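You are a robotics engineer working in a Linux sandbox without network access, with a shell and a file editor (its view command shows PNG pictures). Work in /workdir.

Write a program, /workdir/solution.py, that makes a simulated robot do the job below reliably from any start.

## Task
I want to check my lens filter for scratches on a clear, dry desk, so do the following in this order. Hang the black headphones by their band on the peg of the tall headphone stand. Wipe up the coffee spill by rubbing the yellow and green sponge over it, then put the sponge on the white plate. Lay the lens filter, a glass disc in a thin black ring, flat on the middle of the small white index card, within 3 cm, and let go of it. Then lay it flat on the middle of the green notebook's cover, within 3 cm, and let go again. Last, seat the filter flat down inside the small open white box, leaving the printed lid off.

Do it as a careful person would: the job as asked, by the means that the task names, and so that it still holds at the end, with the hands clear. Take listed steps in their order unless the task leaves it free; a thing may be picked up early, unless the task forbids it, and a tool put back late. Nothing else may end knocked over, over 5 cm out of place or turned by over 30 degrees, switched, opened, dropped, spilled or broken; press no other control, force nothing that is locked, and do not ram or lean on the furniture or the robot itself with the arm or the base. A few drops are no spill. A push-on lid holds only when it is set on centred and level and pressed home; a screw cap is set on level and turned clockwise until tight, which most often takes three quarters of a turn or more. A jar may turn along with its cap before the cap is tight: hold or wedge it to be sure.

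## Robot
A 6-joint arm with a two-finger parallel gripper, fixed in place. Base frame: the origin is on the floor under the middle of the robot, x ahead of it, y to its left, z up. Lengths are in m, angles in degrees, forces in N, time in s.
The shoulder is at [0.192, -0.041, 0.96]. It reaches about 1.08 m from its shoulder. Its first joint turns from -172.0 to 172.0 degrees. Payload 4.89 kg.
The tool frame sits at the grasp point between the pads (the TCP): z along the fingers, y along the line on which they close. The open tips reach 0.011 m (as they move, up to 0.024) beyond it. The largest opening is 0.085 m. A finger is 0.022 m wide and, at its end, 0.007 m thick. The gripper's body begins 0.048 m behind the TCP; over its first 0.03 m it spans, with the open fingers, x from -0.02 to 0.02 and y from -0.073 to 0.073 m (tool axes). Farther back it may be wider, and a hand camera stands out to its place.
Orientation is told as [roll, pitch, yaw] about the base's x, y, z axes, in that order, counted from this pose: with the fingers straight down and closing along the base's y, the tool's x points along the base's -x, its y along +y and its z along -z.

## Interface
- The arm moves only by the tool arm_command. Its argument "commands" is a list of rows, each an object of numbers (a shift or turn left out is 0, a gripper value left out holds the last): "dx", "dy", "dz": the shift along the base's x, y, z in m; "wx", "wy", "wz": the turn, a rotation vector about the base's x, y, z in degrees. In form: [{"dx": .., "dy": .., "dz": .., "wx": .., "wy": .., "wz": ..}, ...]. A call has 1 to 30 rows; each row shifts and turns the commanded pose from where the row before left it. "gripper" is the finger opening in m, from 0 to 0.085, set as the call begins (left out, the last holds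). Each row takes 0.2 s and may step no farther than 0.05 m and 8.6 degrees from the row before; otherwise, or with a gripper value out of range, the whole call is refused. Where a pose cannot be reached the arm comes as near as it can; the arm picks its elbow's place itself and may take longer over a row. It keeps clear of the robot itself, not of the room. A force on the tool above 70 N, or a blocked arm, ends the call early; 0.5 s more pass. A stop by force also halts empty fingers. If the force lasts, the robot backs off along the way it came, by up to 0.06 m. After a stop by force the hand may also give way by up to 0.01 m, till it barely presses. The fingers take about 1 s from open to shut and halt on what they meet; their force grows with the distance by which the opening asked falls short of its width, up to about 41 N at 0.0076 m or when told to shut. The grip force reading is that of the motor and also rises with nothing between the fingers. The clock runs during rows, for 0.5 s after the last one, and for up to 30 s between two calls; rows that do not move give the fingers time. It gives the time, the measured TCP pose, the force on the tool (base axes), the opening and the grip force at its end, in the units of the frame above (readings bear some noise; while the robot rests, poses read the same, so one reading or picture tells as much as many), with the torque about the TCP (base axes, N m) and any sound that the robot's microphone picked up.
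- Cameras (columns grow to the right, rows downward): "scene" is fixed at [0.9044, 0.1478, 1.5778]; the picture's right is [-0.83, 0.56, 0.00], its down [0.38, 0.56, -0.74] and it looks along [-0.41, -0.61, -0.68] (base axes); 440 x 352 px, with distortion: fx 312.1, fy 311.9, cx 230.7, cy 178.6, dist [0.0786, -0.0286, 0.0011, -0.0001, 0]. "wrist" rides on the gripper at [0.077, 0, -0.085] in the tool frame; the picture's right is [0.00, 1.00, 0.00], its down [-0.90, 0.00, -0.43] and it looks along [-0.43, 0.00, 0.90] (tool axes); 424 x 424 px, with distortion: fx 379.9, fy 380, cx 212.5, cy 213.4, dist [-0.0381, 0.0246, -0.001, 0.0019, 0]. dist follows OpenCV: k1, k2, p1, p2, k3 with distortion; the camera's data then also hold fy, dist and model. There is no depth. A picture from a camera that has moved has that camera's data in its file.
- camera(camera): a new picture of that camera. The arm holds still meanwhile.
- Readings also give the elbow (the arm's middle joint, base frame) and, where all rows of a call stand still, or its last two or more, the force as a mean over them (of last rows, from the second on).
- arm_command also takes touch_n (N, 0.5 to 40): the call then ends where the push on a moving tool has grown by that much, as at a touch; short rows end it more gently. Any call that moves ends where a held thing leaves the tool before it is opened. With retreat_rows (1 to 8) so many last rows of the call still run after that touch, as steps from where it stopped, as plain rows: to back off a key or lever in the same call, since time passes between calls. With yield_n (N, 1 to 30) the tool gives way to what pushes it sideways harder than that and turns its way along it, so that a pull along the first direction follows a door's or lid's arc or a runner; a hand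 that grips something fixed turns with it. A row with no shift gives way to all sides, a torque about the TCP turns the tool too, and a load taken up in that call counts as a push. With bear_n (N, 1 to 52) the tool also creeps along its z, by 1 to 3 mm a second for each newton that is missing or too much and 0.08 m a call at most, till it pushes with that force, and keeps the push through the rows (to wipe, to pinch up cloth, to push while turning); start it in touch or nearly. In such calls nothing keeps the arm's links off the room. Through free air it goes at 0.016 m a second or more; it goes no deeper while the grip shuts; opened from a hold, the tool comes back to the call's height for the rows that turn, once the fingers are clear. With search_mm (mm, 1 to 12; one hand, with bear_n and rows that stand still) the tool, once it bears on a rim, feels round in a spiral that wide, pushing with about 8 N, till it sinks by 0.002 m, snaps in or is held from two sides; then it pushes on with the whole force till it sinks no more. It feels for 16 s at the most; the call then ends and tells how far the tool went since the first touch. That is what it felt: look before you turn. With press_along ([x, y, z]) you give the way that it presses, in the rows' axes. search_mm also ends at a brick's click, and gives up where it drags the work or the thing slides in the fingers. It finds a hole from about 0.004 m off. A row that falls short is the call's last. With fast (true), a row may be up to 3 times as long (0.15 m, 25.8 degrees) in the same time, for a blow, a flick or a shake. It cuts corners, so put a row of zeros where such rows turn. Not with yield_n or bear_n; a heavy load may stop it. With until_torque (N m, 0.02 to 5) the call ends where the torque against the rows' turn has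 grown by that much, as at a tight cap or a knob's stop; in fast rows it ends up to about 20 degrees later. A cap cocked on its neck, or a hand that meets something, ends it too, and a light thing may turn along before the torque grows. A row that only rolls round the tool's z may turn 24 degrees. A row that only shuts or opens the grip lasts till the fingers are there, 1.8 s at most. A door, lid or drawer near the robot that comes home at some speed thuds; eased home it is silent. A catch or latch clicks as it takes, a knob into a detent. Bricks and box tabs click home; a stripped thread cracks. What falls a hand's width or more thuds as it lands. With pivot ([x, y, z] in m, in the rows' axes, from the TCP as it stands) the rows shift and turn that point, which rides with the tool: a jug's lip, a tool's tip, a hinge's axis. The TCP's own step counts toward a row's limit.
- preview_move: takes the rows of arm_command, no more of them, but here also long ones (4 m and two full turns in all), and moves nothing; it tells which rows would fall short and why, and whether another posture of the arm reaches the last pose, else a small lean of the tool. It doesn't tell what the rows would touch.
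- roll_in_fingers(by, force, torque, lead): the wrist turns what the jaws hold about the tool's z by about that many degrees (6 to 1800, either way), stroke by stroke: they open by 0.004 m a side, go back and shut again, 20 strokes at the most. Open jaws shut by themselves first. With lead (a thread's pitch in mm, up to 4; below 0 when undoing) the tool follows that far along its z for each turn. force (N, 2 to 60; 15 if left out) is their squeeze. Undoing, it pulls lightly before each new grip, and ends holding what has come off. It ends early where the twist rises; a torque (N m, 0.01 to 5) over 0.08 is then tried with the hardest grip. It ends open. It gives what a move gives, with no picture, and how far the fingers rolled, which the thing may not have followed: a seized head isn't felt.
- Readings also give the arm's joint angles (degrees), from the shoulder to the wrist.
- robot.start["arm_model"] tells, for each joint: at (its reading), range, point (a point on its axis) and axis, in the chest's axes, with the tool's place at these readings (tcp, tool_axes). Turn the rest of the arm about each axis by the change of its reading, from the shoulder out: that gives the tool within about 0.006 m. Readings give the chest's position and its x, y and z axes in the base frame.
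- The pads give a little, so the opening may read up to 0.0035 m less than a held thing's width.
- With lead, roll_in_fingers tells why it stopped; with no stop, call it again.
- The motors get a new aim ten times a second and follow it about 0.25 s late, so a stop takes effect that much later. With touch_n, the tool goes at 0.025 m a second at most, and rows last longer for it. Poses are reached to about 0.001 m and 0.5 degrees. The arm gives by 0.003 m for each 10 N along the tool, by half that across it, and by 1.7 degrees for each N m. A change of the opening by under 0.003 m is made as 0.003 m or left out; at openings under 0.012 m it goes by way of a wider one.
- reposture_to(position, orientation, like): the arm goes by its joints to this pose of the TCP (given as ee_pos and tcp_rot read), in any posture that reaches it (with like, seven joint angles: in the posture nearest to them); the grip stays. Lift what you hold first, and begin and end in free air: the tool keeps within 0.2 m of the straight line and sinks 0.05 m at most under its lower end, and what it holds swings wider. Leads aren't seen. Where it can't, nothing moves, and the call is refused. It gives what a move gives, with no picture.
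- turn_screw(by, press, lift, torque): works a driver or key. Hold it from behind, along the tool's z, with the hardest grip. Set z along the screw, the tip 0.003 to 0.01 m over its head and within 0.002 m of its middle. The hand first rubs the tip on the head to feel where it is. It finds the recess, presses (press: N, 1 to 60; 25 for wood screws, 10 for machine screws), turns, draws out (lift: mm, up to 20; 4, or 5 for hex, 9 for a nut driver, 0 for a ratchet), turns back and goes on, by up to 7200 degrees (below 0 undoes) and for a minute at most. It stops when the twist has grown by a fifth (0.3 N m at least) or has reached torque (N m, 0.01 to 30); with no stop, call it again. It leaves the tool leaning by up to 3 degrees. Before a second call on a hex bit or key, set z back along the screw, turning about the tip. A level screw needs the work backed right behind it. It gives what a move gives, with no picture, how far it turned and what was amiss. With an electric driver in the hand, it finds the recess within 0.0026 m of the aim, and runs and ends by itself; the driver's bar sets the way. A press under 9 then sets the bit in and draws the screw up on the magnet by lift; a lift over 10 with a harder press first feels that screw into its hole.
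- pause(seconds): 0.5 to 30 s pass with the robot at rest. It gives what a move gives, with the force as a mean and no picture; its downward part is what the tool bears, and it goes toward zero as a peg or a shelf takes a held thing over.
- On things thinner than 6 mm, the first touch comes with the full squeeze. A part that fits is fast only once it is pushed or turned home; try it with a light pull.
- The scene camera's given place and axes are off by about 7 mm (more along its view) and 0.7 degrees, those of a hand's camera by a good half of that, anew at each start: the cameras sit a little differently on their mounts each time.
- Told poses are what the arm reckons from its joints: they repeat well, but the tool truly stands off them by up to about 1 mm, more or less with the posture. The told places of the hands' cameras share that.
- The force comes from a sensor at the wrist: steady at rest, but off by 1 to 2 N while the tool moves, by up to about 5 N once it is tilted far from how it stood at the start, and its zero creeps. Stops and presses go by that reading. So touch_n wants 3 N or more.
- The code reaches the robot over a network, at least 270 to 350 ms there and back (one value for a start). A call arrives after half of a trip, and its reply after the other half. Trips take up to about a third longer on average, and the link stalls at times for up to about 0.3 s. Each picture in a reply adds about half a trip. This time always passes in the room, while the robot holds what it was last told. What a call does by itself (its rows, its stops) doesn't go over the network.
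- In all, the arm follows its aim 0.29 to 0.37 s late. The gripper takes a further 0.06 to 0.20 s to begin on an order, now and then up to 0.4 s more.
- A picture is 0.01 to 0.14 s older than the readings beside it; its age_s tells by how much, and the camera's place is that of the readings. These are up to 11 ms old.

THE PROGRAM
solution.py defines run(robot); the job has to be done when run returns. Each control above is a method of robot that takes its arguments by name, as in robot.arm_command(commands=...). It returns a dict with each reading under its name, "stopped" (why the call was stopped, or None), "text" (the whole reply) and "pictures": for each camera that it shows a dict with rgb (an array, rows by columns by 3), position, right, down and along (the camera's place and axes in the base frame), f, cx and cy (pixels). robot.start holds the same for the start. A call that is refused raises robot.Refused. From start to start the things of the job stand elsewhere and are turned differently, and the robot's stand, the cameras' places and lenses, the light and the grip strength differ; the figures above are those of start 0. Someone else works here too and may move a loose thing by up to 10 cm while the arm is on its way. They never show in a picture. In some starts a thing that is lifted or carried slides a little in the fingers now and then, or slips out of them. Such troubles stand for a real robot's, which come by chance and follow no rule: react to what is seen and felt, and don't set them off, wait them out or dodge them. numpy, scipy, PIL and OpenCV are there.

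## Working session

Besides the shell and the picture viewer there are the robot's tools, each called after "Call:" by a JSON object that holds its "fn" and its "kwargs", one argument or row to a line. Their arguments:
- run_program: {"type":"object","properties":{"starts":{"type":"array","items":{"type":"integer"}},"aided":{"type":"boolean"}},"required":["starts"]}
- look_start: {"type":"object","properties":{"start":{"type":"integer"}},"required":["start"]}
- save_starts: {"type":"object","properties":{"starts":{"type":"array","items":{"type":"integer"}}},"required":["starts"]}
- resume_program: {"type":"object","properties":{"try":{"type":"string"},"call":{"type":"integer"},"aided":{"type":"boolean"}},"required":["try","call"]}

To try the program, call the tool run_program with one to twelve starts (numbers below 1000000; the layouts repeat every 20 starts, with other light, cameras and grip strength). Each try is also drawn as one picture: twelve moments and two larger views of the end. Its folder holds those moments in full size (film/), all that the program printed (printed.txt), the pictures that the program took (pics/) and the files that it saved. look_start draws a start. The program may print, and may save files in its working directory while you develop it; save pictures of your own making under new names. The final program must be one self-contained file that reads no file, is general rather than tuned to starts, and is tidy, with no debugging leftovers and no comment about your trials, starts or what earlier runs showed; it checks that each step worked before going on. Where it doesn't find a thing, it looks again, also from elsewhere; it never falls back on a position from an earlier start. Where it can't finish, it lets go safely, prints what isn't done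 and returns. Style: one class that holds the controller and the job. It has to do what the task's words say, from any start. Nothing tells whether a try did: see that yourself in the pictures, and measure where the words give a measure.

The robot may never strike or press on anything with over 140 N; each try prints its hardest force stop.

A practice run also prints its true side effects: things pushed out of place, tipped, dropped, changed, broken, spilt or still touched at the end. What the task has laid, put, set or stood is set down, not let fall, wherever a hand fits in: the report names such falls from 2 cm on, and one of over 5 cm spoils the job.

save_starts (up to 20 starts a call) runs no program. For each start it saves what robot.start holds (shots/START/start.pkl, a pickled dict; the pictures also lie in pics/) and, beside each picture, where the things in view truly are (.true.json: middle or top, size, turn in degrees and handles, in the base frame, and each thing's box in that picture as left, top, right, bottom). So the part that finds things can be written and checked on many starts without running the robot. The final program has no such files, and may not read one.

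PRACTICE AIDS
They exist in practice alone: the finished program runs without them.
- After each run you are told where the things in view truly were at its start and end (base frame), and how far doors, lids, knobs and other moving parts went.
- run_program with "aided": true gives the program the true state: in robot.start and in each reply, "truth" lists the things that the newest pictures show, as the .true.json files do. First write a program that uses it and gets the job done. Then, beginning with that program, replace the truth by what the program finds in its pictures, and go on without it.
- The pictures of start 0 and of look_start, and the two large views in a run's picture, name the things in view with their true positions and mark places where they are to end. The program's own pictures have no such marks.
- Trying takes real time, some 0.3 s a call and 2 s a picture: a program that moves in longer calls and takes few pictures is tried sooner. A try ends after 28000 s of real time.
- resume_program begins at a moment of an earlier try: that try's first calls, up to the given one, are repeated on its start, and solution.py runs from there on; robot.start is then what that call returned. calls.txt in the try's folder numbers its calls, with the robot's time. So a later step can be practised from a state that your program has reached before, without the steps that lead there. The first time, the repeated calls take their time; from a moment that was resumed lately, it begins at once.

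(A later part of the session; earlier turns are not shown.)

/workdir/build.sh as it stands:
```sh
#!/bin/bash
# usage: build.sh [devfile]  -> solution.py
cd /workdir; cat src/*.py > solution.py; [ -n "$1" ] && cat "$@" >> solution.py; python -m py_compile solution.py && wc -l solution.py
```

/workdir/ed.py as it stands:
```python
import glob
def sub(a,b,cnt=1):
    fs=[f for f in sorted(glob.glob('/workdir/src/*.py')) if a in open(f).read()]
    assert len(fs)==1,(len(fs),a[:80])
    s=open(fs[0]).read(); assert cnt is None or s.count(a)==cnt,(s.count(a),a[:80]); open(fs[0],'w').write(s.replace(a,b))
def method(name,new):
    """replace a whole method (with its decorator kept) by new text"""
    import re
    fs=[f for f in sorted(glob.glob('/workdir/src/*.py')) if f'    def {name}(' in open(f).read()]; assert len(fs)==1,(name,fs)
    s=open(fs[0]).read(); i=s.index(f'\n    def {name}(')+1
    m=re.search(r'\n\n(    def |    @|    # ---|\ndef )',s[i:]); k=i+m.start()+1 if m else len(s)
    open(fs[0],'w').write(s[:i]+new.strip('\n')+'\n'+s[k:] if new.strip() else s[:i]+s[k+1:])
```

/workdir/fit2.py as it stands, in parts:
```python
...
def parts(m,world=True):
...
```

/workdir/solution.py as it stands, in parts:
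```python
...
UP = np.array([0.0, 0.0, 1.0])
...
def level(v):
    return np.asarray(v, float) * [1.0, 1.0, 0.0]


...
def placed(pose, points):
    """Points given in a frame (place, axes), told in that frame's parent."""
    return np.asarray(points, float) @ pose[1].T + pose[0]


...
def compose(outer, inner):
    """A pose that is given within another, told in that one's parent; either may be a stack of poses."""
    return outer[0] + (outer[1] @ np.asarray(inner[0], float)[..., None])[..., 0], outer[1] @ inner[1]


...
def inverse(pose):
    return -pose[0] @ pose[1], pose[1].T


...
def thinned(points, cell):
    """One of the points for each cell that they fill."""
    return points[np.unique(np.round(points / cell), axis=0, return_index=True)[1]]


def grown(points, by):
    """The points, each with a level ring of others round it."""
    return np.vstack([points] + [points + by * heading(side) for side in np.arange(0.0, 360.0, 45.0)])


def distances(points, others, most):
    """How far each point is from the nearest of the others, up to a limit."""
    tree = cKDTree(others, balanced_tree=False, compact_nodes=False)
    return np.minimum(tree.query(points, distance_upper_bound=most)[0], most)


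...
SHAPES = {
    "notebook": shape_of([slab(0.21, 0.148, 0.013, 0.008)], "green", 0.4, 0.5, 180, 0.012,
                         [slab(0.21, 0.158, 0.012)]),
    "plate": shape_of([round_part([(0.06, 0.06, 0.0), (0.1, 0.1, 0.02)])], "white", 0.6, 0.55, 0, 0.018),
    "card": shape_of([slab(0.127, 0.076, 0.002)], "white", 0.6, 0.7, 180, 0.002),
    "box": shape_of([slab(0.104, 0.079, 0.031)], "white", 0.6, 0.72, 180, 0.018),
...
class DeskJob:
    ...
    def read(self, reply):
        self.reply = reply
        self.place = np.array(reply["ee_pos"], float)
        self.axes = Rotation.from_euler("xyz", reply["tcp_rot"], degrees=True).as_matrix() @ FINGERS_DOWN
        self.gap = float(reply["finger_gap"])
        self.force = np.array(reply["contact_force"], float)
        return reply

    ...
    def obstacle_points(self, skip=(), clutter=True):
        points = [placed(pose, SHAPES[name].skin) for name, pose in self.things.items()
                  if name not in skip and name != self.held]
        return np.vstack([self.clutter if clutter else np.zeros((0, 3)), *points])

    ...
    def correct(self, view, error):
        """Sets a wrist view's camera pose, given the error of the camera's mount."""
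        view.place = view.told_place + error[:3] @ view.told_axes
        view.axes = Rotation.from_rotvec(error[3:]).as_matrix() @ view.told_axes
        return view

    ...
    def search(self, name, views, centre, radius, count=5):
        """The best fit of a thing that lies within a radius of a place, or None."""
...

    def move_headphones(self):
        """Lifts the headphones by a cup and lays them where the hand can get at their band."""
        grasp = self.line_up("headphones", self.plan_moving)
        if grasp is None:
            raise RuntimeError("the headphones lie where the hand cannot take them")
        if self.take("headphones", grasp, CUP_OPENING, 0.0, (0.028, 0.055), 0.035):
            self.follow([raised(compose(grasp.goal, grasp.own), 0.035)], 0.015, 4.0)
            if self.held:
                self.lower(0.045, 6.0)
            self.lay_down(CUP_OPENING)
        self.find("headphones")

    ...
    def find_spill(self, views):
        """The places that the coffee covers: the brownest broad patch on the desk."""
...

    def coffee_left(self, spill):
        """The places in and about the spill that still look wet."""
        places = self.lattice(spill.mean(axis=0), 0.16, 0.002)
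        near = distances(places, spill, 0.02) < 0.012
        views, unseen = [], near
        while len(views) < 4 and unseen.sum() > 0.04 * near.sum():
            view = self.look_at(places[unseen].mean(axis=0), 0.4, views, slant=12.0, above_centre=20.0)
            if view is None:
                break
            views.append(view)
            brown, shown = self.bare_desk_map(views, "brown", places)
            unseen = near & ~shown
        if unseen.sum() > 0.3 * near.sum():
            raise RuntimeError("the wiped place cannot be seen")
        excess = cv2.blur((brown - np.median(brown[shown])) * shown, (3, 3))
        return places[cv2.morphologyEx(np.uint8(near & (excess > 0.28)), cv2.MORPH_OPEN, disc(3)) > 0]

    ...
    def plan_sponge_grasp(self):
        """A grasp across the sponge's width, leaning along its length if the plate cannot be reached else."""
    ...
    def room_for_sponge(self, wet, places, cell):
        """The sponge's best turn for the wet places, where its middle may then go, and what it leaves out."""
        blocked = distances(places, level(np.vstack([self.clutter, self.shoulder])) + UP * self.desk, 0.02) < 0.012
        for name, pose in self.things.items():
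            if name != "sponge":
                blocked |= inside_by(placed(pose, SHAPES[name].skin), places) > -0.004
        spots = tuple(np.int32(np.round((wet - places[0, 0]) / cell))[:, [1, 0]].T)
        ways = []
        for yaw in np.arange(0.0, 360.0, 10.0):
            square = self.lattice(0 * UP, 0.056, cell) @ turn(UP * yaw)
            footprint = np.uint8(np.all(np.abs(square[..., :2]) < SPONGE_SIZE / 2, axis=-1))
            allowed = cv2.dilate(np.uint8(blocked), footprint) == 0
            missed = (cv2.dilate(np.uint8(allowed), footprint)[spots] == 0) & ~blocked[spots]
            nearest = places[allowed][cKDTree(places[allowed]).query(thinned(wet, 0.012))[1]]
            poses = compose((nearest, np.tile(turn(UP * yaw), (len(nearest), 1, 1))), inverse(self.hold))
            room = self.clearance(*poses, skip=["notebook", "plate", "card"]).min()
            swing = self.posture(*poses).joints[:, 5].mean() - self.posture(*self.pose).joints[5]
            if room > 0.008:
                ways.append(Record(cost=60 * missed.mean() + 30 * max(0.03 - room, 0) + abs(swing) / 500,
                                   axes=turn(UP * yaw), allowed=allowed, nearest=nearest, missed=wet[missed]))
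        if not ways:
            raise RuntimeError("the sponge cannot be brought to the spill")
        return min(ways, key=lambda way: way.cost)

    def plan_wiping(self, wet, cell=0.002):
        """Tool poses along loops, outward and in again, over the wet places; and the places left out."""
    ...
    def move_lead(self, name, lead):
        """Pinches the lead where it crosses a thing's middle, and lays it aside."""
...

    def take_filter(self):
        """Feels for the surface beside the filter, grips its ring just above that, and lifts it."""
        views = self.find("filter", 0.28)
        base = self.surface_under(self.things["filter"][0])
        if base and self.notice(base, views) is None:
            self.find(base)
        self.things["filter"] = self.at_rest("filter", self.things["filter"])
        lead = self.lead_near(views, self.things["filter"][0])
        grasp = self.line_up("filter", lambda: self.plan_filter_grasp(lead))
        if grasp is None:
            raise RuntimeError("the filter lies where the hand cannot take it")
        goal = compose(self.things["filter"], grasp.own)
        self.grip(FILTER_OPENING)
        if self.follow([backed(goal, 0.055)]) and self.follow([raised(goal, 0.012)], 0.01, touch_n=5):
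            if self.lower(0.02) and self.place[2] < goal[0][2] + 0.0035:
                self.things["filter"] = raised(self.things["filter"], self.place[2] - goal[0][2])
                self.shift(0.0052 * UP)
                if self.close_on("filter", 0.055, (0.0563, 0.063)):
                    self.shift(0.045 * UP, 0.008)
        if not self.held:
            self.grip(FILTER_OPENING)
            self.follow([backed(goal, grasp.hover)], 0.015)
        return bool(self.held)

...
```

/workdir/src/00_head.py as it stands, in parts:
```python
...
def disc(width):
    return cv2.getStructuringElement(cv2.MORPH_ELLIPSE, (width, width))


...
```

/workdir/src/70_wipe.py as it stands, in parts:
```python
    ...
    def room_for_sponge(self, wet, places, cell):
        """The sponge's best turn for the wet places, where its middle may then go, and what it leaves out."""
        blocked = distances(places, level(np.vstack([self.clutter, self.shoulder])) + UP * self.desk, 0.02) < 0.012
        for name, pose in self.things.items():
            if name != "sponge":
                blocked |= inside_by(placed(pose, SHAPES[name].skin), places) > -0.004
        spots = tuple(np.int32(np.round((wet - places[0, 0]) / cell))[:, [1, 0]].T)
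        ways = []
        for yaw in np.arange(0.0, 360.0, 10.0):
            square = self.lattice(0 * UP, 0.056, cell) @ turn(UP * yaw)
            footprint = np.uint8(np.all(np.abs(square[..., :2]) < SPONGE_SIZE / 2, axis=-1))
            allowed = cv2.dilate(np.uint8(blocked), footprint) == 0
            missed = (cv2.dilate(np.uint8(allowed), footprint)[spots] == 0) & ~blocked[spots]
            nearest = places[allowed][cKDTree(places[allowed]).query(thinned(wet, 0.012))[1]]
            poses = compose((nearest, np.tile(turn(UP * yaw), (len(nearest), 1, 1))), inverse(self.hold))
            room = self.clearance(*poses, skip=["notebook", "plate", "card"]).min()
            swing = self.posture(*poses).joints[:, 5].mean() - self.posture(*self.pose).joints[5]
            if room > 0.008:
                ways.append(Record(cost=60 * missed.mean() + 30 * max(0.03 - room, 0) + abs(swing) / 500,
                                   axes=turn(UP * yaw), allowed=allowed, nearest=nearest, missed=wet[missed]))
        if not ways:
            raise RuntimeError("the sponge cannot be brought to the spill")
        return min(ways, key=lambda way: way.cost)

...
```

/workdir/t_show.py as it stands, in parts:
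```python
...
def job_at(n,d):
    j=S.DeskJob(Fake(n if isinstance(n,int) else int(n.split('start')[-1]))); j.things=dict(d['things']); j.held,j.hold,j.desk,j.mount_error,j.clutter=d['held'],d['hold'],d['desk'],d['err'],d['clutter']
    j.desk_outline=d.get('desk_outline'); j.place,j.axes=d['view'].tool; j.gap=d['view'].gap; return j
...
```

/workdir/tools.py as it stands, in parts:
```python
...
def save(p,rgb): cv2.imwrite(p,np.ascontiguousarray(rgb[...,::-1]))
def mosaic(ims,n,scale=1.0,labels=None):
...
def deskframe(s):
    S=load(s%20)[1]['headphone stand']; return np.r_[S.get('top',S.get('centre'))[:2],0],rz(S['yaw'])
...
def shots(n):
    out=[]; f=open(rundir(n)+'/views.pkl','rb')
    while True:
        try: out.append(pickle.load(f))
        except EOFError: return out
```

```bash
cd /workdir; python - <<'E'
from ed import *
sub('''        blocked = distances(places, level(np.vstack([self.clutter, self.shoulder])) + UP * self.desk, 0.02) < 0.012
''','''        blocked = distances(places + 0.015 * UP, np.vstack([self.clutter, self.shoulder]), 0.03) < 0.018
''')
E
./build.sh dev.py; cat > t_spill.py <<'E'
from t_show import *
from solution import *
import time
ims=[];L=[]
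for n in map(int,sys.argv[1:]):
    D=shots(n); k0=max(k for k,d in enumerate(D) if 'take_stock' in d['who'])+1
    d=D[k0]; j=job_at(n,d); V=[j.correct(x['view'],d['err']) for x in D[:k0]]; j.held=None
    for v in V: v.maps={}
    j.spill=j.find_spill(V); o,R=deskframe(n); sp=j.things['sponge']
    j.things=dict(D[-1]['things']); j.things['sponge']=sp; g=j.plan_sponge_grasp(); t2=time.time()
    j.place,j.axes=compose(j.things['sponge'],g.own); j.held='sponge'; j.hold=inverse(g.own); j.gap=0.041
    wet=thinned(grown(j.spill,.006),.004); W,M=j.plan_wiping(wet); W2,M2=j.plan_wiping(M) if len(M)>3 else ([],[])
    print(n,len(wet),len(M),len(M2),len(W),len(W2),round(time.time()-t2,1),'clutter dist',distances(j.spill,j.clutter,.3).min().round(3))
    im=np.zeros((330,330,3),np.uint8); px=lambda P:np.int32((((P-o)@R)[...,:2]-[-0.33,-0.08])*[900,-900])
    for x in px(j.spill): cv2.circle(im,tuple(map(int,x)),1,(150,80,0),-1)
    for x in px(j.obstacle_points()): cv2.circle(im,tuple(map(int,x)),1,(80,120,255),-1)
    for x in px(M): cv2.circle(im,tuple(map(int,x)),1,(255,0,0),-1)
    for WW,c in((W,(255,255,255)),(W2,(0,255,0))):
        if WW: cv2.polylines(im,[px(np.array([w[0] for w in WW]))],False,c)
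    for w in W2[:len(W2)//2:2]: cv2.polylines(im,[cv2.convexHull(px(placed(compose(w,j.hold),SHAPES['sponge'].parts[0])))],True,(0,120,0))
    ims.append(im); L.append(n)
save('tmp/a.png',mosaic(ims,4,1,L))
E
python t_spill.py 0 1 2 3 7 8 9 10 14 15 16 18
```

```text
1536 solution.py
0 1032 0 0 79 0 0.6 clutter dist 0.3
1 1137 0 0 69 0 0.6 clutter dist 0.3
2 1072 0 0 49 0 0.5 clutter dist 0.3
3 1019 0 0 73 0 0.6 clutter dist 0.3
7 1154 0 0 73 0 0.6 clutter dist 0.3
8 1032 0 0 69 0 0.7 clutter dist 0.3
9 1182 0 0 53 0 0.6 clutter dist 0.3
10 1184 0 0 59 0 0.6 clutter dist 0.3
14 1018 0 0 77 0 0.6 clutter dist 0.3
15 1177 0 0 83 0 0.6 clutter dist 0.3
16 1175 0 0 97 0 0.6 clutter dist 0.3
18 1160 0 0 87 0 0.6 clutter dist 0.26
```

```bash
cd /workdir; python - <<'E'
from ed import *
sub('''            missed = (cv2.dilate(np.uint8(allowed), footprint)[spots] == 0) & ~blocked[spots]
''','''            rounded = cv2.morphologyEx(footprint, cv2.MORPH_OPEN, disc(13))
            missed = (cv2.dilate(np.uint8(allowed), rounded)[spots] == 0) & ~blocked[spots]
''')
E
./build.sh dev.py; python t_spill.py 1 2 9 10 15
```

```text
1537 solution.py
1 1137 0 0 69 0 0.6 clutter dist 0.3
2 1072 0 0 49 0 0.6 clutter dist 0.3
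9 1182 0 0 53 0 0.6 clutter dist 0.3
10 1184 0 0 61 0 0.6 clutter dist 0.3
15 1177 0 0 83 0 0.6 clutter dist 0.3
```

Call:
{"fn": "run_program", "kwargs": {
  "starts": [100,103,104,105,106,107,108,109,111,112],
  "aided": true
}}

```text
start 100: the program ran to its end; ended at 452 s after 189 calls; force stops 0; side effects: none; picture: runs/015_start100/film.png
truly, at the start (base frame, m): headphones middle [0.219, -0.965, 0.802], turned -135.0 degrees; headphone stand top [0.704, -0.648, 1.036], turned -135.0 degrees; sponge middle [0.743, -0.219, 0.776]; side plate middle [0.842, -0.459, 0.77], turned -135.0 degrees; lens filter middle [0.163, -0.714, 0.763], turned -135.0 degrees; index card middle [0.424, -0.735, 0.761], turned -135.0 degrees; notebook middle [0.46, -0.53, 0.766], turned -135.0 degrees; lens box top [0.276, -0.629, 0.764], turned -135.0 degrees
truly, at the end (base frame, m): headphones middle [0.688, -0.631, 0.94], turned -139.0 degrees; headphone stand top [0.704, -0.648, 1.036], turned -135.0 degrees; sponge middle [0.844, -0.462, 0.782]; side plate middle [0.842, -0.459, 0.77], turned -135.0 degrees; lens filter middle [0.276, -0.63, 0.767], turned -26.0 degrees; index card middle [0.424, -0.735, 0.761], turned -135.0 degrees; notebook middle [0.46, -0.53, 0.766], turned -135.0 degrees; lens box top [0.276, -0.629, 0.764], turned -135.0 degrees; filter box middle [0.276, -0.629, 0.775], turned -135.0 degrees; headphone lead middle [0.363, -0.873, 0.793]; memory stick middle [0.599, -0.815, 0.764], turned -123.0 degrees; caps lock key middle [0.013, -0.842, 0.788], slid to -0.0 (shut 0.0, open 0.004); shift key middle [-0.005, -0.836, 0.787], slid to -0.0 (shut 0.0, open 0.004); headphone stand middle [0.707, -0.65, 0.901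], turned -135.0 degrees
truly, parts that move: caps lock key slides from 0 (shut) to 4 (open) mm: -0 at the start, -0 to -0 on the way, -0 at the end; shift key slides from 0 (shut) to 4 (open) mm: -0 at the start, -0 to -0 on the way, -0 at the end; space key slides from 0 (shut) to 4 (open) mm: -0 at the start, -0 to -0 on the way, -0 at the end; curved monitor turns from -8 (shut) to 14 (open) degrees: -0 at the start, -0 to -0 on the way, -0 at the end; escape key slides from 0 (shut) to 4 (open) mm: -0 at the start, -0 to -0 on the way, -0 at the end; function one key slides from 0 (shut) to 4 (open) mm: -0 at the start, -0 to -0 on the way, -0 at the end; function two key slides from 0 (shut) to 4 (open) mm: -0 at the start, -0 to -0 on the way, -0 at the end; backtick key slides from 0 (shut) to 4 (open) mm: -0 at the start, -0 to -0 on the way, -0 at the end
All steps are done.

start 103: the program ran to its end; ended at 445 s after 189 calls; force stops 0; side effects: none; picture: runs/015_start103/film.png
truly, at the start (base frame, m): headphones middle [0.113, -0.93, 0.802], turned -135.0 degrees; headphone stand top [0.598, -0.612, 1.036], turned -135.0 degrees; sponge middle [0.709, -0.138, 0.776]; side plate middle [0.709, -0.438, 0.77], turned 145.0 degrees; lens filter middle [0.084, -0.684, 0.763], turned 118.0 degrees; index card middle [0.318, -0.7, 0.761], turned -135.0 degrees; notebook middle [0.384, -0.517, 0.766], turned 138.0 degrees; lens box top [0.224, -0.636, 0.764], turned -123.0 degrees; microphone middle [-0.339, -0.797, 1.199], turned to -0.0 degrees (shut -90.0, open 90.0); caps lock key middle [-0.093, -0.807, 0.788], slid to -0.0 (shut 0.0, open 0.004); tab key middle [-0.075, -0.815, 0.79], slid to -0.0 (shut 0.0, open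 0.004); shift key middle [-0.111, -0.8, 0.787], slid to -0.0 (shut 0.0, open 0.004); backtick key middle [-0.057, -0.821, 0.792], slid to -0.0 (shut 0.0, open 0.004); control key middle [-0.122, -0.782, 0.785], slid to -0.0 (shut 0.0, open 0.004); one key middle [-0.067, -0.837, 0.792], slid to -0.0 (shut 0.0, open 0.004); q key middle [-0.088, -0.835, 0.79], slid to -0.0 (shut 0.0, open 0.004)
truly, at the end (base frame, m): headphones middle [0.584, -0.597, 0.94], turned -140.0 degrees; headphone stand top [0.598, -0.612, 1.036], turned -135.0 degrees; sponge middle [0.71, -0.44, 0.782]; side plate middle [0.709, -0.438, 0.77], turned 145.0 degrees; lens filter middle [0.224, -0.636, 0.767], turned -131.0 degrees; index card middle [0.319, -0.7, 0.761], turned -134.0 degrees; notebook middle [0.384, -0.517, 0.766], turned 138.0 degrees; lens box top [0.224, -0.636, 0.764], turned -123.0 degrees; filter box middle [0.224, -0.636, 0.775], turned -123.0 degrees; headphone lead middle [0.291, -0.85, 0.797]; memory stick middle [0.493, -0.78, 0.764], turned -123.0 degrees; headphone stand middle [0.601, -0.615, 0.901], turned -135.0 degrees; card and stick reader middle [0.526, -0.874, 0.773], turned -135.0 degrees
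truly, parts that move: microphone turns from -90 (shut) to 90 (open) degrees: -0 at the start, -0 to -0 on the way, -0 at the end; caps lock key slides from 0 (shut) to 4 (open) mm: -0 at the start, -0 to -0 on the way, -0 at the end; tab key slides from 0 (shut) to 4 (open) mm: -0 at the start, -0 to -0 on the way, -0 at the end; shift key slides from 0 (shut) to 4 (open) mm: -0 at the start, -0 to -0 on the way, -0 at the end; backtick key slides from 0 (shut) to 4 (open) mm: -0 at the start, -0 to -0 on the way, -0 at the end; control key slides from 0 (shut) to 4 (open) mm: -0 at the start, -0 to -0 on the way, -0 at the end; one key slides from 0 (shut) to 4 (open) mm: -0 at the start, -0 to -0 on the way, -0 at the end; q key slides from 0 (shut) to 4 (open) mm: -0 at the start, -0 to -0 on the way, -0 at the end
All steps are done.

start 104: the program ran to its end; ended at 386 s after 165 calls; force stops 0; side effects: none; picture: runs/015_start104/film.png
truly, at the start (base frame, m): headphones middle [0.149, -0.824, 0.802], turned -135.0 degrees; headphone stand top [0.634, -0.506, 1.036], turned -135.0 degrees; sponge middle [0.598, -0.032, 0.776]; side plate middle [0.771, -0.318, 0.77], turned -135.0 degrees; lens filter middle [0.033, -0.63, 0.763], turned -58.0 degrees; index card middle [0.309, -0.532, 0.761], turned -126.0 degrees; notebook middle [0.418, -0.343, 0.766], turned -30.0 degrees; lens box top [0.187, -0.478, 0.764], turned 27.0 degrees
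truly, at the end (base frame, m): headphones middle [0.618, -0.49, 0.94], turned -140.0 degrees; headphone stand top [0.634, -0.506, 1.036], turned -135.0 degrees; side plate middle [0.771, -0.318, 0.77], turned -135.0 degrees; lens filter middle [0.185, -0.478, 0.767], turned 0.0 degrees; index card middle [0.309, -0.532, 0.761], turned -126.0 degrees; notebook middle [0.417, -0.346, 0.766], turned -30.0 degrees; lens box top [0.187, -0.478, 0.764], turned 27.0 degrees; filter box middle [0.187, -0.478, 0.775], turned 27.0 degrees; headphone lead middle [0.318, -0.745, 0.791]; escape key middle [-0.002, -0.728, 0.795], slid to -0.0 (shut 0.0, open 0.004); backtick key middle [-0.022, -0.715, 0.792], slid to -0.0 (shut 0.0, open 0.004); tab key middle [-0.04, -0.709, 0.79], slid to -0.0 (shut 0.0, open 0.004); function one key middle [-0.015, -0.748, 0.795], slid to -0.0 (shut 0.0, open 0.004); one key middle [-0.032, -0.731, 0.792], slid to -0.0 (shut 0.0, open 0.004); caps lock key middle [-0.057, -0.701, 0.788], slid to -0.0 (shut 0.0, open 0.004); shift key middle [-0.076, -0.694, 0.787], slid to -0.0 (shut 0.0, open 0.004)
truly, parts that move: function five key slides from 0 (shut) to 4 (open) mm: -0 at the start, -0 to -0 on the way, -0 at the end; function four key slides from 0 (shut) to 4 (open) mm: -0 at the start, -0 to -0 on the way, -0 at the end; function six key slides from 0 (shut) to 4 (open) mm: -0 at the start, -0 to -0 on the way, -0 at the end; function three key slides from 0 (shut) to 4 (open) mm: -0 at the start, -0 to -0 on the way, -0 at the end; function two key slides from 0 (shut) to 4 (open) mm: -0 at the start, -0 to -0 on the way, -0 at the end; function seven key slides from 0 (shut) to 4 (open) mm: -0 at the start, -0 to -0 on the way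, -0 at the end; curved monitor turns from -8 (shut) to 14 (open) degrees: -0 at the start, -0 to -0 on the way, -0 at the end; escape key slides from 0 (shut) to 4 (open) mm: -0 at the start, -0 to -0 on the way, -0 at the end
All steps are done.

start 105: the program ran to its end; ended at 430 s after 176 calls; force stops 0; side effects: none; picture: runs/015_start105/film.png
truly, at the start (base frame, m): headphones middle [0.29, -0.895, 0.802], turned -135.0 degrees; headphone stand top [0.775, -0.577, 1.036], turned -135.0 degrees; sponge middle [0.839, -0.027, 0.776]; side plate middle [0.912, -0.389, 0.77], turned -135.0 degrees; lens filter middle [0.218, -0.655, 0.763], turned -15.0 degrees; index card middle [0.477, -0.646, 0.761], turned -85.0 degrees; notebook middle [0.554, -0.513, 0.766], turned -134.0 degrees; lens box top [0.335, -0.514, 0.764], turned -8.0 degrees; microphone middle [-0.162, -0.762, 1.199], turned to -0.0 degrees (shut -90.0, open 90.0)
truly, at the end (base frame, m): headphones middle [0.76, -0.562, 0.94], turned -138.0 degrees; headphone stand top [0.775, -0.577, 1.036], turned -135.0 degrees; sponge middle [0.914, -0.39, 0.782]; side plate middle [0.912, -0.389, 0.77], turned -135.0 degrees; lens filter middle [0.335, -0.514, 0.767], turned 1.0 degrees; index card middle [0.477, -0.646, 0.761], turned -85.0 degrees; notebook middle [0.554, -0.513, 0.766], turned -134.0 degrees; lens box top [0.335, -0.514, 0.764], turned -8.0 degrees; filter box middle [0.335, -0.514, 0.775], turned -8.0 degrees; headphone lead middle [0.474, -0.819, 0.796]; memory stick middle [0.67, -0.744, 0.764], turned -123.0 degrees
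truly, parts that move: microphone turns from -90 (shut) to 90 (open) degrees: -0 at the start, -0 to -0 on the way, -0 at the end; space key slides from 0 (shut) to 4 (open) mm: -0 at the start, -0 to -0 on the way, -0 at the end; curved monitor turns from -8 (shut) to 14 (open) degrees: -0 at the start, -0 to -0 on the way, -0 at the end; monitor swivel turns from -15 (shut) to 15 (open) degrees: 0 at the start, 0 to 0 on the way, 0 at the end; escape key slides from 0 (shut) to 4 (open) mm: -0 at the start, -0 to -0 on the way, -0 at the end; function one key slides from 0 (shut) to 4 (open) mm: -0 at the start, -0 to -0 on the way, -0 at the end; function two key slides from 0 (shut) to 4 (open) mm: -0 at the start, -0 to -0 on the way, -0 at the end; function three key slides from 0 (shut) to 4 (open) mm: -0 at the start, -0 to -0 on the way, -0 at the end
All steps are done.

start 106: the program ran to its end; ended at 434 s after 176 calls; force stops 0; side effects: none; picture: runs/015_start106/film.png
truly, at the start (base frame, m): headphones middle [0.149, -0.895, 0.802], turned -135.0 degrees; headphone stand top [0.634, -0.577, 1.036], turned -135.0 degrees; sponge middle [0.737, -0.124, 0.776]; side plate middle [0.738, -0.387, 0.77], turned 141.0 degrees; lens filter middle [0.088, -0.618, 0.763], turned 30.0 degrees; index card middle [0.333, -0.685, 0.761], turned -79.0 degrees; notebook middle [0.335, -0.438, 0.766], turned -134.0 degrees; lens box top [0.214, -0.542, 0.764], turned 66.0 degrees; filter box middle [0.214, -0.542, 0.775], turned 66.0 degrees
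truly, at the end (base frame, m): headphones middle [0.614, -0.556, 0.94], turned -137.0 degrees; headphone stand top [0.634, -0.577, 1.036], turned -135.0 degrees; sponge middle [0.74, -0.39, 0.782]; side plate middle [0.738, -0.387, 0.77], turned 141.0 degrees; lens filter middle [0.215, -0.542, 0.767], turned -33.0 degrees; index card middle [0.335, -0.686, 0.761], turned -79.0 degrees; notebook middle [0.335, -0.438, 0.766], turned -134.0 degrees; lens box top [0.214, -0.542, 0.764], turned 66.0 degrees; filter box middle [0.214, -0.542, 0.775], turned 66.0 degrees; headphone lead middle [0.288, -0.81, 0.791]; shift key middle [-0.076, -0.765, 0.787], slid to -0.0 (shut 0.0, open 0.004)
truly, parts that move: shift key slides from 0 (shut) to 4 (open) mm: -0 at the start, -0 to -0 on the way, -0 at the end; space key slides from 0 (shut) to 4 (open) mm: -0 at the start, -0 to -0 on the way, -0 at the end; curved monitor turns from -8 (shut) to 14 (open) degrees: -0 at the start, -0 to -0 on the way, -0 at the end; escape key slides from 0 (shut) to 4 (open) mm: -0 at the start, -0 to -0 on the way, -0 at the end; function one key slides from 0 (shut) to 4 (open) mm: -0 at the start, -0 to -0 on the way, -0 at the end; function two key slides from 0 (shut) to 4 (open) mm: -0 at the start, -0 to -0 on the way, -0 at the end; function three key slides from 0 (shut) to 4 (open) mm: -0 at the start, -0 to -0 on the way, -0 at the end; backtick key slides from 0 (shut) to 4 (open) mm: -0 at the start, -0 to -0 on the way, -0 at the end
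All steps are done.

start 107: the program ran to its end; ended at 398 s after 162 calls; force stops 0; side effects: none; picture: runs/015_start107/film.png
truly, at the start (base frame, m): headphones middle [0.184, -0.859, 0.802], turned -135.0 degrees; headphone stand top [0.669, -0.542, 1.036], turned -135.0 degrees; sponge middle [0.639, -0.054, 0.776]; side plate middle [0.782, -0.383, 0.77], turned 130.0 degrees; lens filter middle [0.155, -0.602, 0.763], turned -43.0 degrees; index card middle [0.369, -0.642, 0.761], turned 119.0 degrees; notebook middle [0.504, -0.45, 0.766], turned -61.0 degrees; lens box top [0.291, -0.495, 0.764], turned -51.0 degrees
truly, at the end (base frame, m): headphones middle [0.655, -0.526, 0.94], turned -140.0 degrees; sponge middle [0.78, -0.385, 0.782]; side plate middle [0.782, -0.383, 0.77], turned 130.0 degrees; lens filter middle [0.292, -0.495, 0.767], turned -36.0 degrees; index card middle [0.37, -0.642, 0.761], turned 118.0 degrees; notebook middle [0.504, -0.45, 0.766], turned -61.0 degrees; lens box top [0.291, -0.495, 0.764], turned -51.0 degrees; filter box middle [0.291, -0.495, 0.775], turned -51.0 degrees; headphone lead middle [0.323, -0.768, 0.792]; tab key middle [-0.005, -0.744, 0.79], slid to -0.0 (shut 0.0, open 0.004); caps lock key middle [-0.022, -0.736, 0.788], slid to -0.0 (shut 0.0, open 0.004); shift key middle [-0.04, -0.73, 0.787], slid to -0.0 (shut 0.0, open 0.004); q key middle [-0.018, -0.764, 0.79], slid to -0.0 (shut 0.0, open 0.004); two key middle [-0.007, -0.782, 0.792], slid to -0.0 (shut 0.0, open 0.004); memory stick middle [0.563, -0.709, 0.764], turned -123.0 degrees; a key middle [-0.036, -0.758, 0.788], slid to -0.0 (shut 0.0, open 0.004)
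truly, parts that move: function five key slides from 0 (shut) to 4 (open) mm: -0 at the start, -0 to -0 on the way, -0 at the end; four key slides from 0 (shut) to 4 (open) mm: -0 at the start, -0 to -0 on the way, -0 at the end; three key slides from 0 (shut) to 4 (open) mm: -0 at the start, -0 to -0 on the way, -0 at the end; two key slides from 0 (shut) to 4 (open) mm: -0 at the start, -0 to -0 on the way, -0 at the end; w key slides from 0 (shut) to 4 (open) mm: -0 at the start, -0 to -0 on the way, -0 at the end; q key slides from 0 (shut) to 4 (open) mm: -0 at the start, -0 to -0 on the way, -0 at the end; function four key slides from 0 (shut) to 4 (open) mm: -0 at the start, -0 to -0 on the way, -0 at the end; function three key slides from 0 (shut) to 4 (open) mm: -0 at the start, -0 to -0 on the way, -0 at the end
All steps are done.

start 108: the program ran to its end; ended at 374 s after 151 calls; force stops 0; side effects: none; picture: runs/015_start108/film.png
truly, at the start (base frame, m): headphones middle [0.255, -0.789, 0.802], turned -135.0 degrees; headphone stand top [0.74, -0.471, 1.036], turned -135.0 degrees; sponge middle [0.904, -0.006, 0.776]; side plate middle [0.881, -0.319, 0.77], turned 47.0 degrees; lens filter middle [0.166, -0.548, 0.763], turned -165.0 degrees; index card middle [0.369, -0.59, 0.761], turned 136.0 degrees; notebook middle [0.516, -0.377, 0.766], turned 58.0 degrees; lens box top [0.293, -0.39, 0.764], turned 40.0 degrees; microphone middle [-0.198, -0.656, 1.199], turned to -0.0 degrees (shut -90.0, open 90.0)
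truly, at the end (base frame, m): headphones middle [0.723, -0.453, 0.939], turned -138.0 degrees; headphone stand top [0.74, -0.471, 1.036], turned -135.0 degrees; sponge middle [0.881, -0.32, 0.782]; side plate middle [0.881, -0.319, 0.77], turned 47.0 degrees; lens filter middle [0.293, -0.39, 0.767], turned 157.0 degrees; index card middle [0.37, -0.589, 0.761], turned 136.0 degrees; notebook middle [0.516, -0.377, 0.766], turned 58.0 degrees; lens box top [0.293, -0.39, 0.764], turned 40.0 degrees; filter box middle [0.293, -0.39, 0.775], turned 40.0 degrees; headphone lead middle [0.427, -0.709, 0.793]
truly, parts that move: microphone turns from -90 (shut) to 90 (open) degrees: -0 at the start, -0 to -0 on the way, -0 at the end; curved monitor turns from -8 (shut) to 14 (open) degrees: -0 at the start, -0 to -0 on the way, -0 at the end; space key slides from 0 (shut) to 4 (open) mm: -0 at the start, -0 to -0 on the way, -0 at the end; function five key slides from 0 (shut) to 4 (open) mm: -0 at the start, -0 to -0 on the way, -0 at the end; function four key slides from 0 (shut) to 4 (open) mm: -0 at the start, -0 to -0 on the way, -0 at the end; function six key slides from 0 (shut) to 4 (open) mm: -0 at the start, -0 to -0 on the way, -0 at the end; function three key slides from 0 (shut) to 4 (open) mm: -0 at the start, -0 to -0 on the way, -0 at the end; function seven key slides from 0 (shut) to 4 (open) mm: -0 at the start, -0 to -0 on the way, -0 at the end
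All steps are done.

start 109: the program ran to its end; ended at 366 s after 154 calls; force stops 0; side effects: none; picture: runs/015_start109/film.png
truly, at the start (base frame, m): headphones middle [0.286, -0.779, 0.803], turned 131.0 degrees; headphone stand top [0.669, -0.542, 1.036], turned -135.0 degrees; sponge middle [0.651, -0.097, 0.776]; side plate middle [0.77, -0.341, 0.77], turned 133.0 degrees; lens filter middle [0.138, -0.581, 0.763], turned -63.0 degrees; index card middle [0.389, -0.629, 0.761], turned -135.0 degrees; notebook middle [0.506, -0.399, 0.766], turned 59.0 degrees; lens box top [0.209, -0.496, 0.764], turned 148.0 degrees; microphone middle [-0.268, -0.726, 1.199], turned to -0.0 degrees (shut -90.0, open 90.0)
truly, at the end (base frame, m): headphones middle [0.65, -0.522, 0.94], turned -136.0 degrees; headphone stand top [0.669, -0.542, 1.036], turned -135.0 degrees; sponge middle [0.772, -0.34, 0.782]; side plate middle [0.77, -0.341, 0.77], turned 133.0 degrees; lens filter middle [0.21, -0.495, 0.767], turned -38.0 degrees; index card middle [0.389, -0.629, 0.761], turned -135.0 degrees; notebook middle [0.506, -0.399, 0.766], turned 59.0 degrees; lens box top [0.209, -0.496, 0.764], turned 148.0 degrees; filter box middle [0.209, -0.496, 0.775], turned 148.0 degrees; shift key middle [-0.04, -0.73, 0.787], slid to -0.0 (shut 0.0, open 0.004); headphone lead middle [0.366, -0.879, 0.793]
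truly, parts that move: microphone turns from -90 (shut) to 90 (open) degrees: -0 at the start, -0 to -0 on the way, -0 at the end; shift key slides from 0 (shut) to 4 (open) mm: -0 at the start, -0 to -0 on the way, -0 at the end; curved monitor turns from -8 (shut) to 14 (open) degrees: -0 at the start, -0 to -0 on the way, -0 at the end; space key slides from 0 (shut) to 4 (open) mm: -0 at the start, -0 to -0 on the way, -0 at the end; monitor swivel turns from -15 (shut) to 15 (open) degrees: 0 at the start, 0 to 0 on the way, 0 at the end; backtick key slides from 0 (shut) to 4 (open) mm: -0 at the start, -0 to -0 on the way, -0 at the end; tab key slides from 0 (shut) to 4 (open) mm: -0 at the start, -0 to -0 on the way, -0 at the end
All steps are done.

start 111: the program ran to its end; ended at 403 s after 168 calls; force stops 0; side effects: none; picture: runs/015_start111/film.png
truly, at the start (base frame, m): headphones middle [0.149, -0.824, 0.802], turned -135.0 degrees; headphone stand top [0.634, -0.506, 1.036], turned -135.0 degrees; sponge middle [0.657, -0.008, 0.776]; side plate middle [0.738, -0.336, 0.77], turned 133.0 degrees; lens filter middle [0.04, -0.615, 0.763], turned 54.0 degrees; index card middle [0.354, -0.594, 0.761], turned -135.0 degrees; notebook middle [0.457, -0.399, 0.766], turned 110.0 degrees; lens box top [0.233, -0.549, 0.764], turned 89.0 degrees
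truly, at the end (base frame, m): headphones middle [0.617, -0.49, 0.94], turned -139.0 degrees; headphone stand top [0.634, -0.506, 1.036], turned -135.0 degrees; sponge middle [0.738, -0.337, 0.782]; side plate middle [0.738, -0.336, 0.77], turned 133.0 degrees; lens filter middle [0.232, -0.549, 0.767], turned 178.0 degrees; index card middle [0.354, -0.594, 0.761], turned -135.0 degrees; notebook middle [0.457, -0.399, 0.766], turned 110.0 degrees; lens box top [0.233, -0.549, 0.764], turned 89.0 degrees; filter box middle [0.233, -0.549, 0.775], turned 89.0 degrees; headphone lead middle [0.314, -0.751, 0.795]; escape key middle [-0.002, -0.728, 0.795], slid to -0.0 (shut 0.0, open 0.004); backtick key middle [-0.022, -0.715, 0.792], slid to -0.0 (shut 0.0, open 0.004); headphone stand middle [0.636, -0.509, 0.901], turned -135.0 degrees; function one key middle [-0.015, -0.748, 0.795], slid to -0.0 (shut 0.0, open 0.004); tab key middle [-0.04, -0.709, 0.79], slid to -0.0 (shut 0.0, open 0.004); one key middle [-0.032, -0.731, 0.792], slid to -0.0 (shut 0.0, open 0.004)
truly, parts that move: microphone turns from -90 (shut) to 90 (open) degrees: -0 at the start, -0 to -0 on the way, -0 at the end; function five key slides from 0 (shut) to 4 (open) mm: -0 at the start, -0 to -0 on the way, -0 at the end; function four key slides from 0 (shut) to 4 (open) mm: -0 at the start, -0 to -0 on the way, -0 at the end; function six key slides from 0 (shut) to 4 (open) mm: -0 at the start, -0 to -0 on the way, -0 at the end; function three key slides from 0 (shut) to 4 (open) mm: -0 at the start, -0 to -0 on the way, -0 at the end; function seven key slides from 0 (shut) to 4 (open) mm: -0 at the start, -0 to -0 on the way, -0 at the end; curved monitor turns from -8 (shut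) to 14 (open) degrees: -0 at the start, -0 to -0 on the way, -0 at the end; escape key slides from 0 (shut) to 4 (open) mm: -0 at the start, -0 to -0 on the way, -0 at the end
All steps are done.

start 112: the program ran to its end; ended at 427 s after 176 calls; force stops 0; side effects: none; picture: runs/015_start112/film.png
truly, at the start (base frame, m): headphones middle [0.149, -0.965, 0.802], turned -135.0 degrees; headphone stand top [0.634, -0.648, 1.036], turned -135.0 degrees; sponge middle [0.606, -0.186, 0.776]; side plate middle [0.754, -0.465, 0.77], turned -44.0 degrees; lens filter middle [0.062, -0.751, 0.763], turned 117.0 degrees; index card middle [0.335, -0.7, 0.761], turned -120.0 degrees; notebook middle [0.393, -0.481, 0.766], turned 47.0 degrees; lens box top [0.233, -0.572, 0.764], turned 110.0 degrees; filter box middle [0.233, -0.572, 0.775], turned 110.0 degrees
truly, at the end (base frame, m): headphones middle [0.618, -0.631, 0.94], turned -139.0 degrees; headphone stand top [0.634, -0.648, 1.036], turned -135.0 degrees; sponge middle [0.756, -0.466, 0.782]; side plate middle [0.754, -0.465, 0.77], turned -44.0 degrees; lens filter middle [0.233, -0.572, 0.767], turned -153.0 degrees; index card middle [0.335, -0.7, 0.761], turned -120.0 degrees; notebook middle [0.393, -0.481, 0.766], turned 47.0 degrees; lens box top [0.233, -0.572, 0.764], turned 110.0 degrees; filter box middle [0.233, -0.572, 0.775], turned 110.0 degrees; headphone lead middle [0.329, -0.892, 0.793]
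truly, parts that move: shift key slides from 0 (shut) to 4 (open) mm: -0 at the start, -0 to -0 on the way, -0 at the end; curved monitor turns from -8 (shut) to 14 (open) degrees: -0 at the start, -0 to -0 on the way, -0 at the end; escape key slides from 0 (shut) to 4 (open) mm: -0 at the start, -0 to -0 on the way, -0 at the end; function one key slides from 0 (shut) to 4 (open) mm: -0 at the start, -0 to -0 on the way, -0 at the end; function two key slides from 0 (shut) to 4 (open) mm: -0 at the start, -0 to -0 on the way, -0 at the end; backtick key slides from 0 (shut) to 4 (open) mm: -0 at the start, -0 to -0 on the way, -0 at the end; function three key slides from 0 (shut) to 4 (open) mm: -0 at the start, -0 to -0 on the way, -0 at the end; one key slides from 0 (shut) to 4 (open) mm: -0 at the start, -0 to -0 on the way, -0 at the end
All steps are done.
```

```bash
cd /workdir; cp solution.py tmp/sol_015.py; cat > audit.py <<'E'
import sys,re,glob,collections; from tools import *
def audit(dr):
    n=int(dr.split('start')[-1]); L=open(dr+'/log.txt').read().split('\n'); out=[]
    cnt=collections.Counter(); 
    for l in L:
        t=l.split(' ')[0]
        if l.startswith('TRACE') or 'Error' in l: out.append(l[:150])
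        if 'STOP' in l and not re.match(r'\S+ lower<',l): out.append(f"{t} {l.split(' ')[1][:40]} STOP"+l.split('STOP')[1][:70])
        if re.match(r'\S+ lower<',l) and 'force on the tool' not in l: out.append(f"{t} {l.split(' ')[1][:40]} no touch"+l.split('STOP')[-1][-70:])
        if re.search("sound|heard",l): out.append(t+' '+l[l.rindex('['):][:90])
        m=re.match(r'  notice (\w+) (\S+)',l)
        if m and (m[2]=='None' or float(m[2])>0.008): out.append(f'notice {m[1]} {m[2]}')
        if 'coffee_left' in l and ' of ' in l: cnt['left '+l.split()[1]]+=1
        if '  plan_wiping' in l: cnt['wipe']+=1
        if 'grip<close_on' in l: cnt['grip '+('filter' if 'take_filter' in l else 'sponge' if 'sponge' in l else 'cup' if 'move_head' in l else 'band')]+=1
        if re.search('grip<move_lead.*0.0}',l): cnt['lead']+=1
        m=re.match(r'  fit (\w+) (\S+) (\S+)',l)
        if m and float(m[2])<dict(check_hold=.45,face_peg=.7,hang_on_peg=.45,lay_filter=.75,centre_hold=.8).get(m[1],0): out.append(f'weak {m[1]} {m[2]} {m[3]}')
    tr=[]; seen=set()
    for d in shots(dr):
        if not d['truth'] or d['held'] or 'find<move_filter' not in d['who']: continue
        T={t['name']:t for t in d['truth']}; f=T.get('lens filter')
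        if not f: continue
        for nm,z in(('index card',.765),('notebook',.776),('lens box',.767)):
            if nm in T and nm not in seen:
                c=T[nm].get('centre',T[nm].get('top')); e=np.hypot(f['centre'][0]-c[0],f['centre'][1]-c[1])
                if e<.05: seen.add(nm); tr.append(f"{nm.split()[-1][:4]} {e*1000:.0f}mm dz{(f['centre'][2]-z)*1000:.0f}"+(f" tilt{f['tilt']}" if f.get('tilt') else ''))
    print(n,dict(cnt),tr); 
    for o in out: print('     ',o)
for dr in sorted(glob.glob(f'/workdir/runs/{sys.argv[1]}_start*')): audit(dr)
E
python audit.py 015
```

```text
100 {'grip cup': 1, 'grip band': 1, 'grip sponge': 1, 'wipe': 1, 'left 0': 1, 'lead': 1, 'grip filter': 4} ['card 1mm dz1', 'note 2mm dz0', 'box 1mm dz0']
      notice filter 0.0764
103 {'grip cup': 1, 'grip band': 1, 'grip sponge': 1, 'wipe': 1, 'left 0': 1, 'lead': 1, 'grip filter': 3} ['card 0mm dz1', 'note 4mm dz0', 'box 0mm dz0']
      1.8 travel<look_out<survey STOP None ["out of reach, approached as far as the arm can: row 5 (row 5: 
      3.0 travel<look_out<survey STOP None ["out of reach, approached as far as the arm can: row 1 (row 1: 
      4.1 travel<look_out<survey STOP None ["out of reach, approached as far as the arm can: row 1 (row 1: 
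      5.3 travel<look_out<survey STOP None ["out of reach, approached as far as the arm can: row 1 (row 1: 
      6.4 travel<look_out<survey STOP None ["out of reach, approached as far as the arm can: row 1 (row 1: 
      7.6 travel<look_out<survey STOP None ["out of reach, approached as far as the arm can: row 1 (row 1: 
      8.7 travel<look_out<survey STOP None ["out of reach, approached as far as the arm can: row 1 (row 1: 
      9.8 travel<look_out<survey STOP None ["out of reach, approached as far as the arm can: row 1 (row 1: 
      10.9 travel<look_out<survey STOP None ["out of reach, approached as far as the arm can: row 1 (row 1: 
      12.0 travel<look_out<survey STOP None ["out of reach, approached as far as the arm can: row 1 (row 1: 
      13.1 travel<look_out<survey STOP None ["out of reach, approached as far as the arm can: row 1 (row 1: 
      notice notebook None
104 {'grip band': 1, 'grip sponge': 1, 'wipe': 1, 'left 0': 1, 'grip filter': 3} ['card 0mm dz1', 'note 3mm dz0', 'box 2mm dz0']
      notice filter 0.0312
105 {'grip cup': 1, 'grip band': 1, 'grip sponge': 1, 'wipe': 1, 'left 0': 1, 'lead': 1, 'grip filter': 3} ['card 1mm dz1', 'note 2mm dz0', 'box 0mm dz0']
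106 {'grip cup': 1, 'grip band': 1, 'grip sponge': 1, 'wipe': 1, 'left 0': 1, 'lead': 1, 'grip filter': 3} ['card 0mm dz1', 'note 2mm dz0', 'box 1mm dz0']
107 {'grip band': 1, 'grip sponge': 1, 'wipe': 1, 'left 0': 1, 'lead': 1, 'grip filter': 3} ['card 1mm dz1', 'note 5mm dz0', 'box 1mm dz0']
108 {'grip band': 1, 'grip sponge': 1, 'wipe': 1, 'left 0': 1, 'grip filter': 3} ['card 2mm dz1', 'note 4mm dz0', 'box 0mm dz0']
109 {'grip band': 1, 'grip sponge': 1, 'wipe': 1, 'left 0': 1, 'grip filter': 3} ['card 1mm dz1', 'note 4mm dz0', 'box 1mm dz0']
111 {'grip band': 1, 'grip sponge': 1, 'wipe': 1, 'left 0': 1, 'grip filter': 4} ['card 0mm dz1', 'note 4mm dz0', 'box 1mm dz0']
      notice filter 0.0828
112 {'grip cup': 1, 'grip band': 1, 'grip sponge': 1, 'wipe': 1, 'left 0': 1, 'lead': 1, 'grip filter': 3} ['card 1mm dz1', 'note 3mm dz0', 'box 0mm dz0']
```

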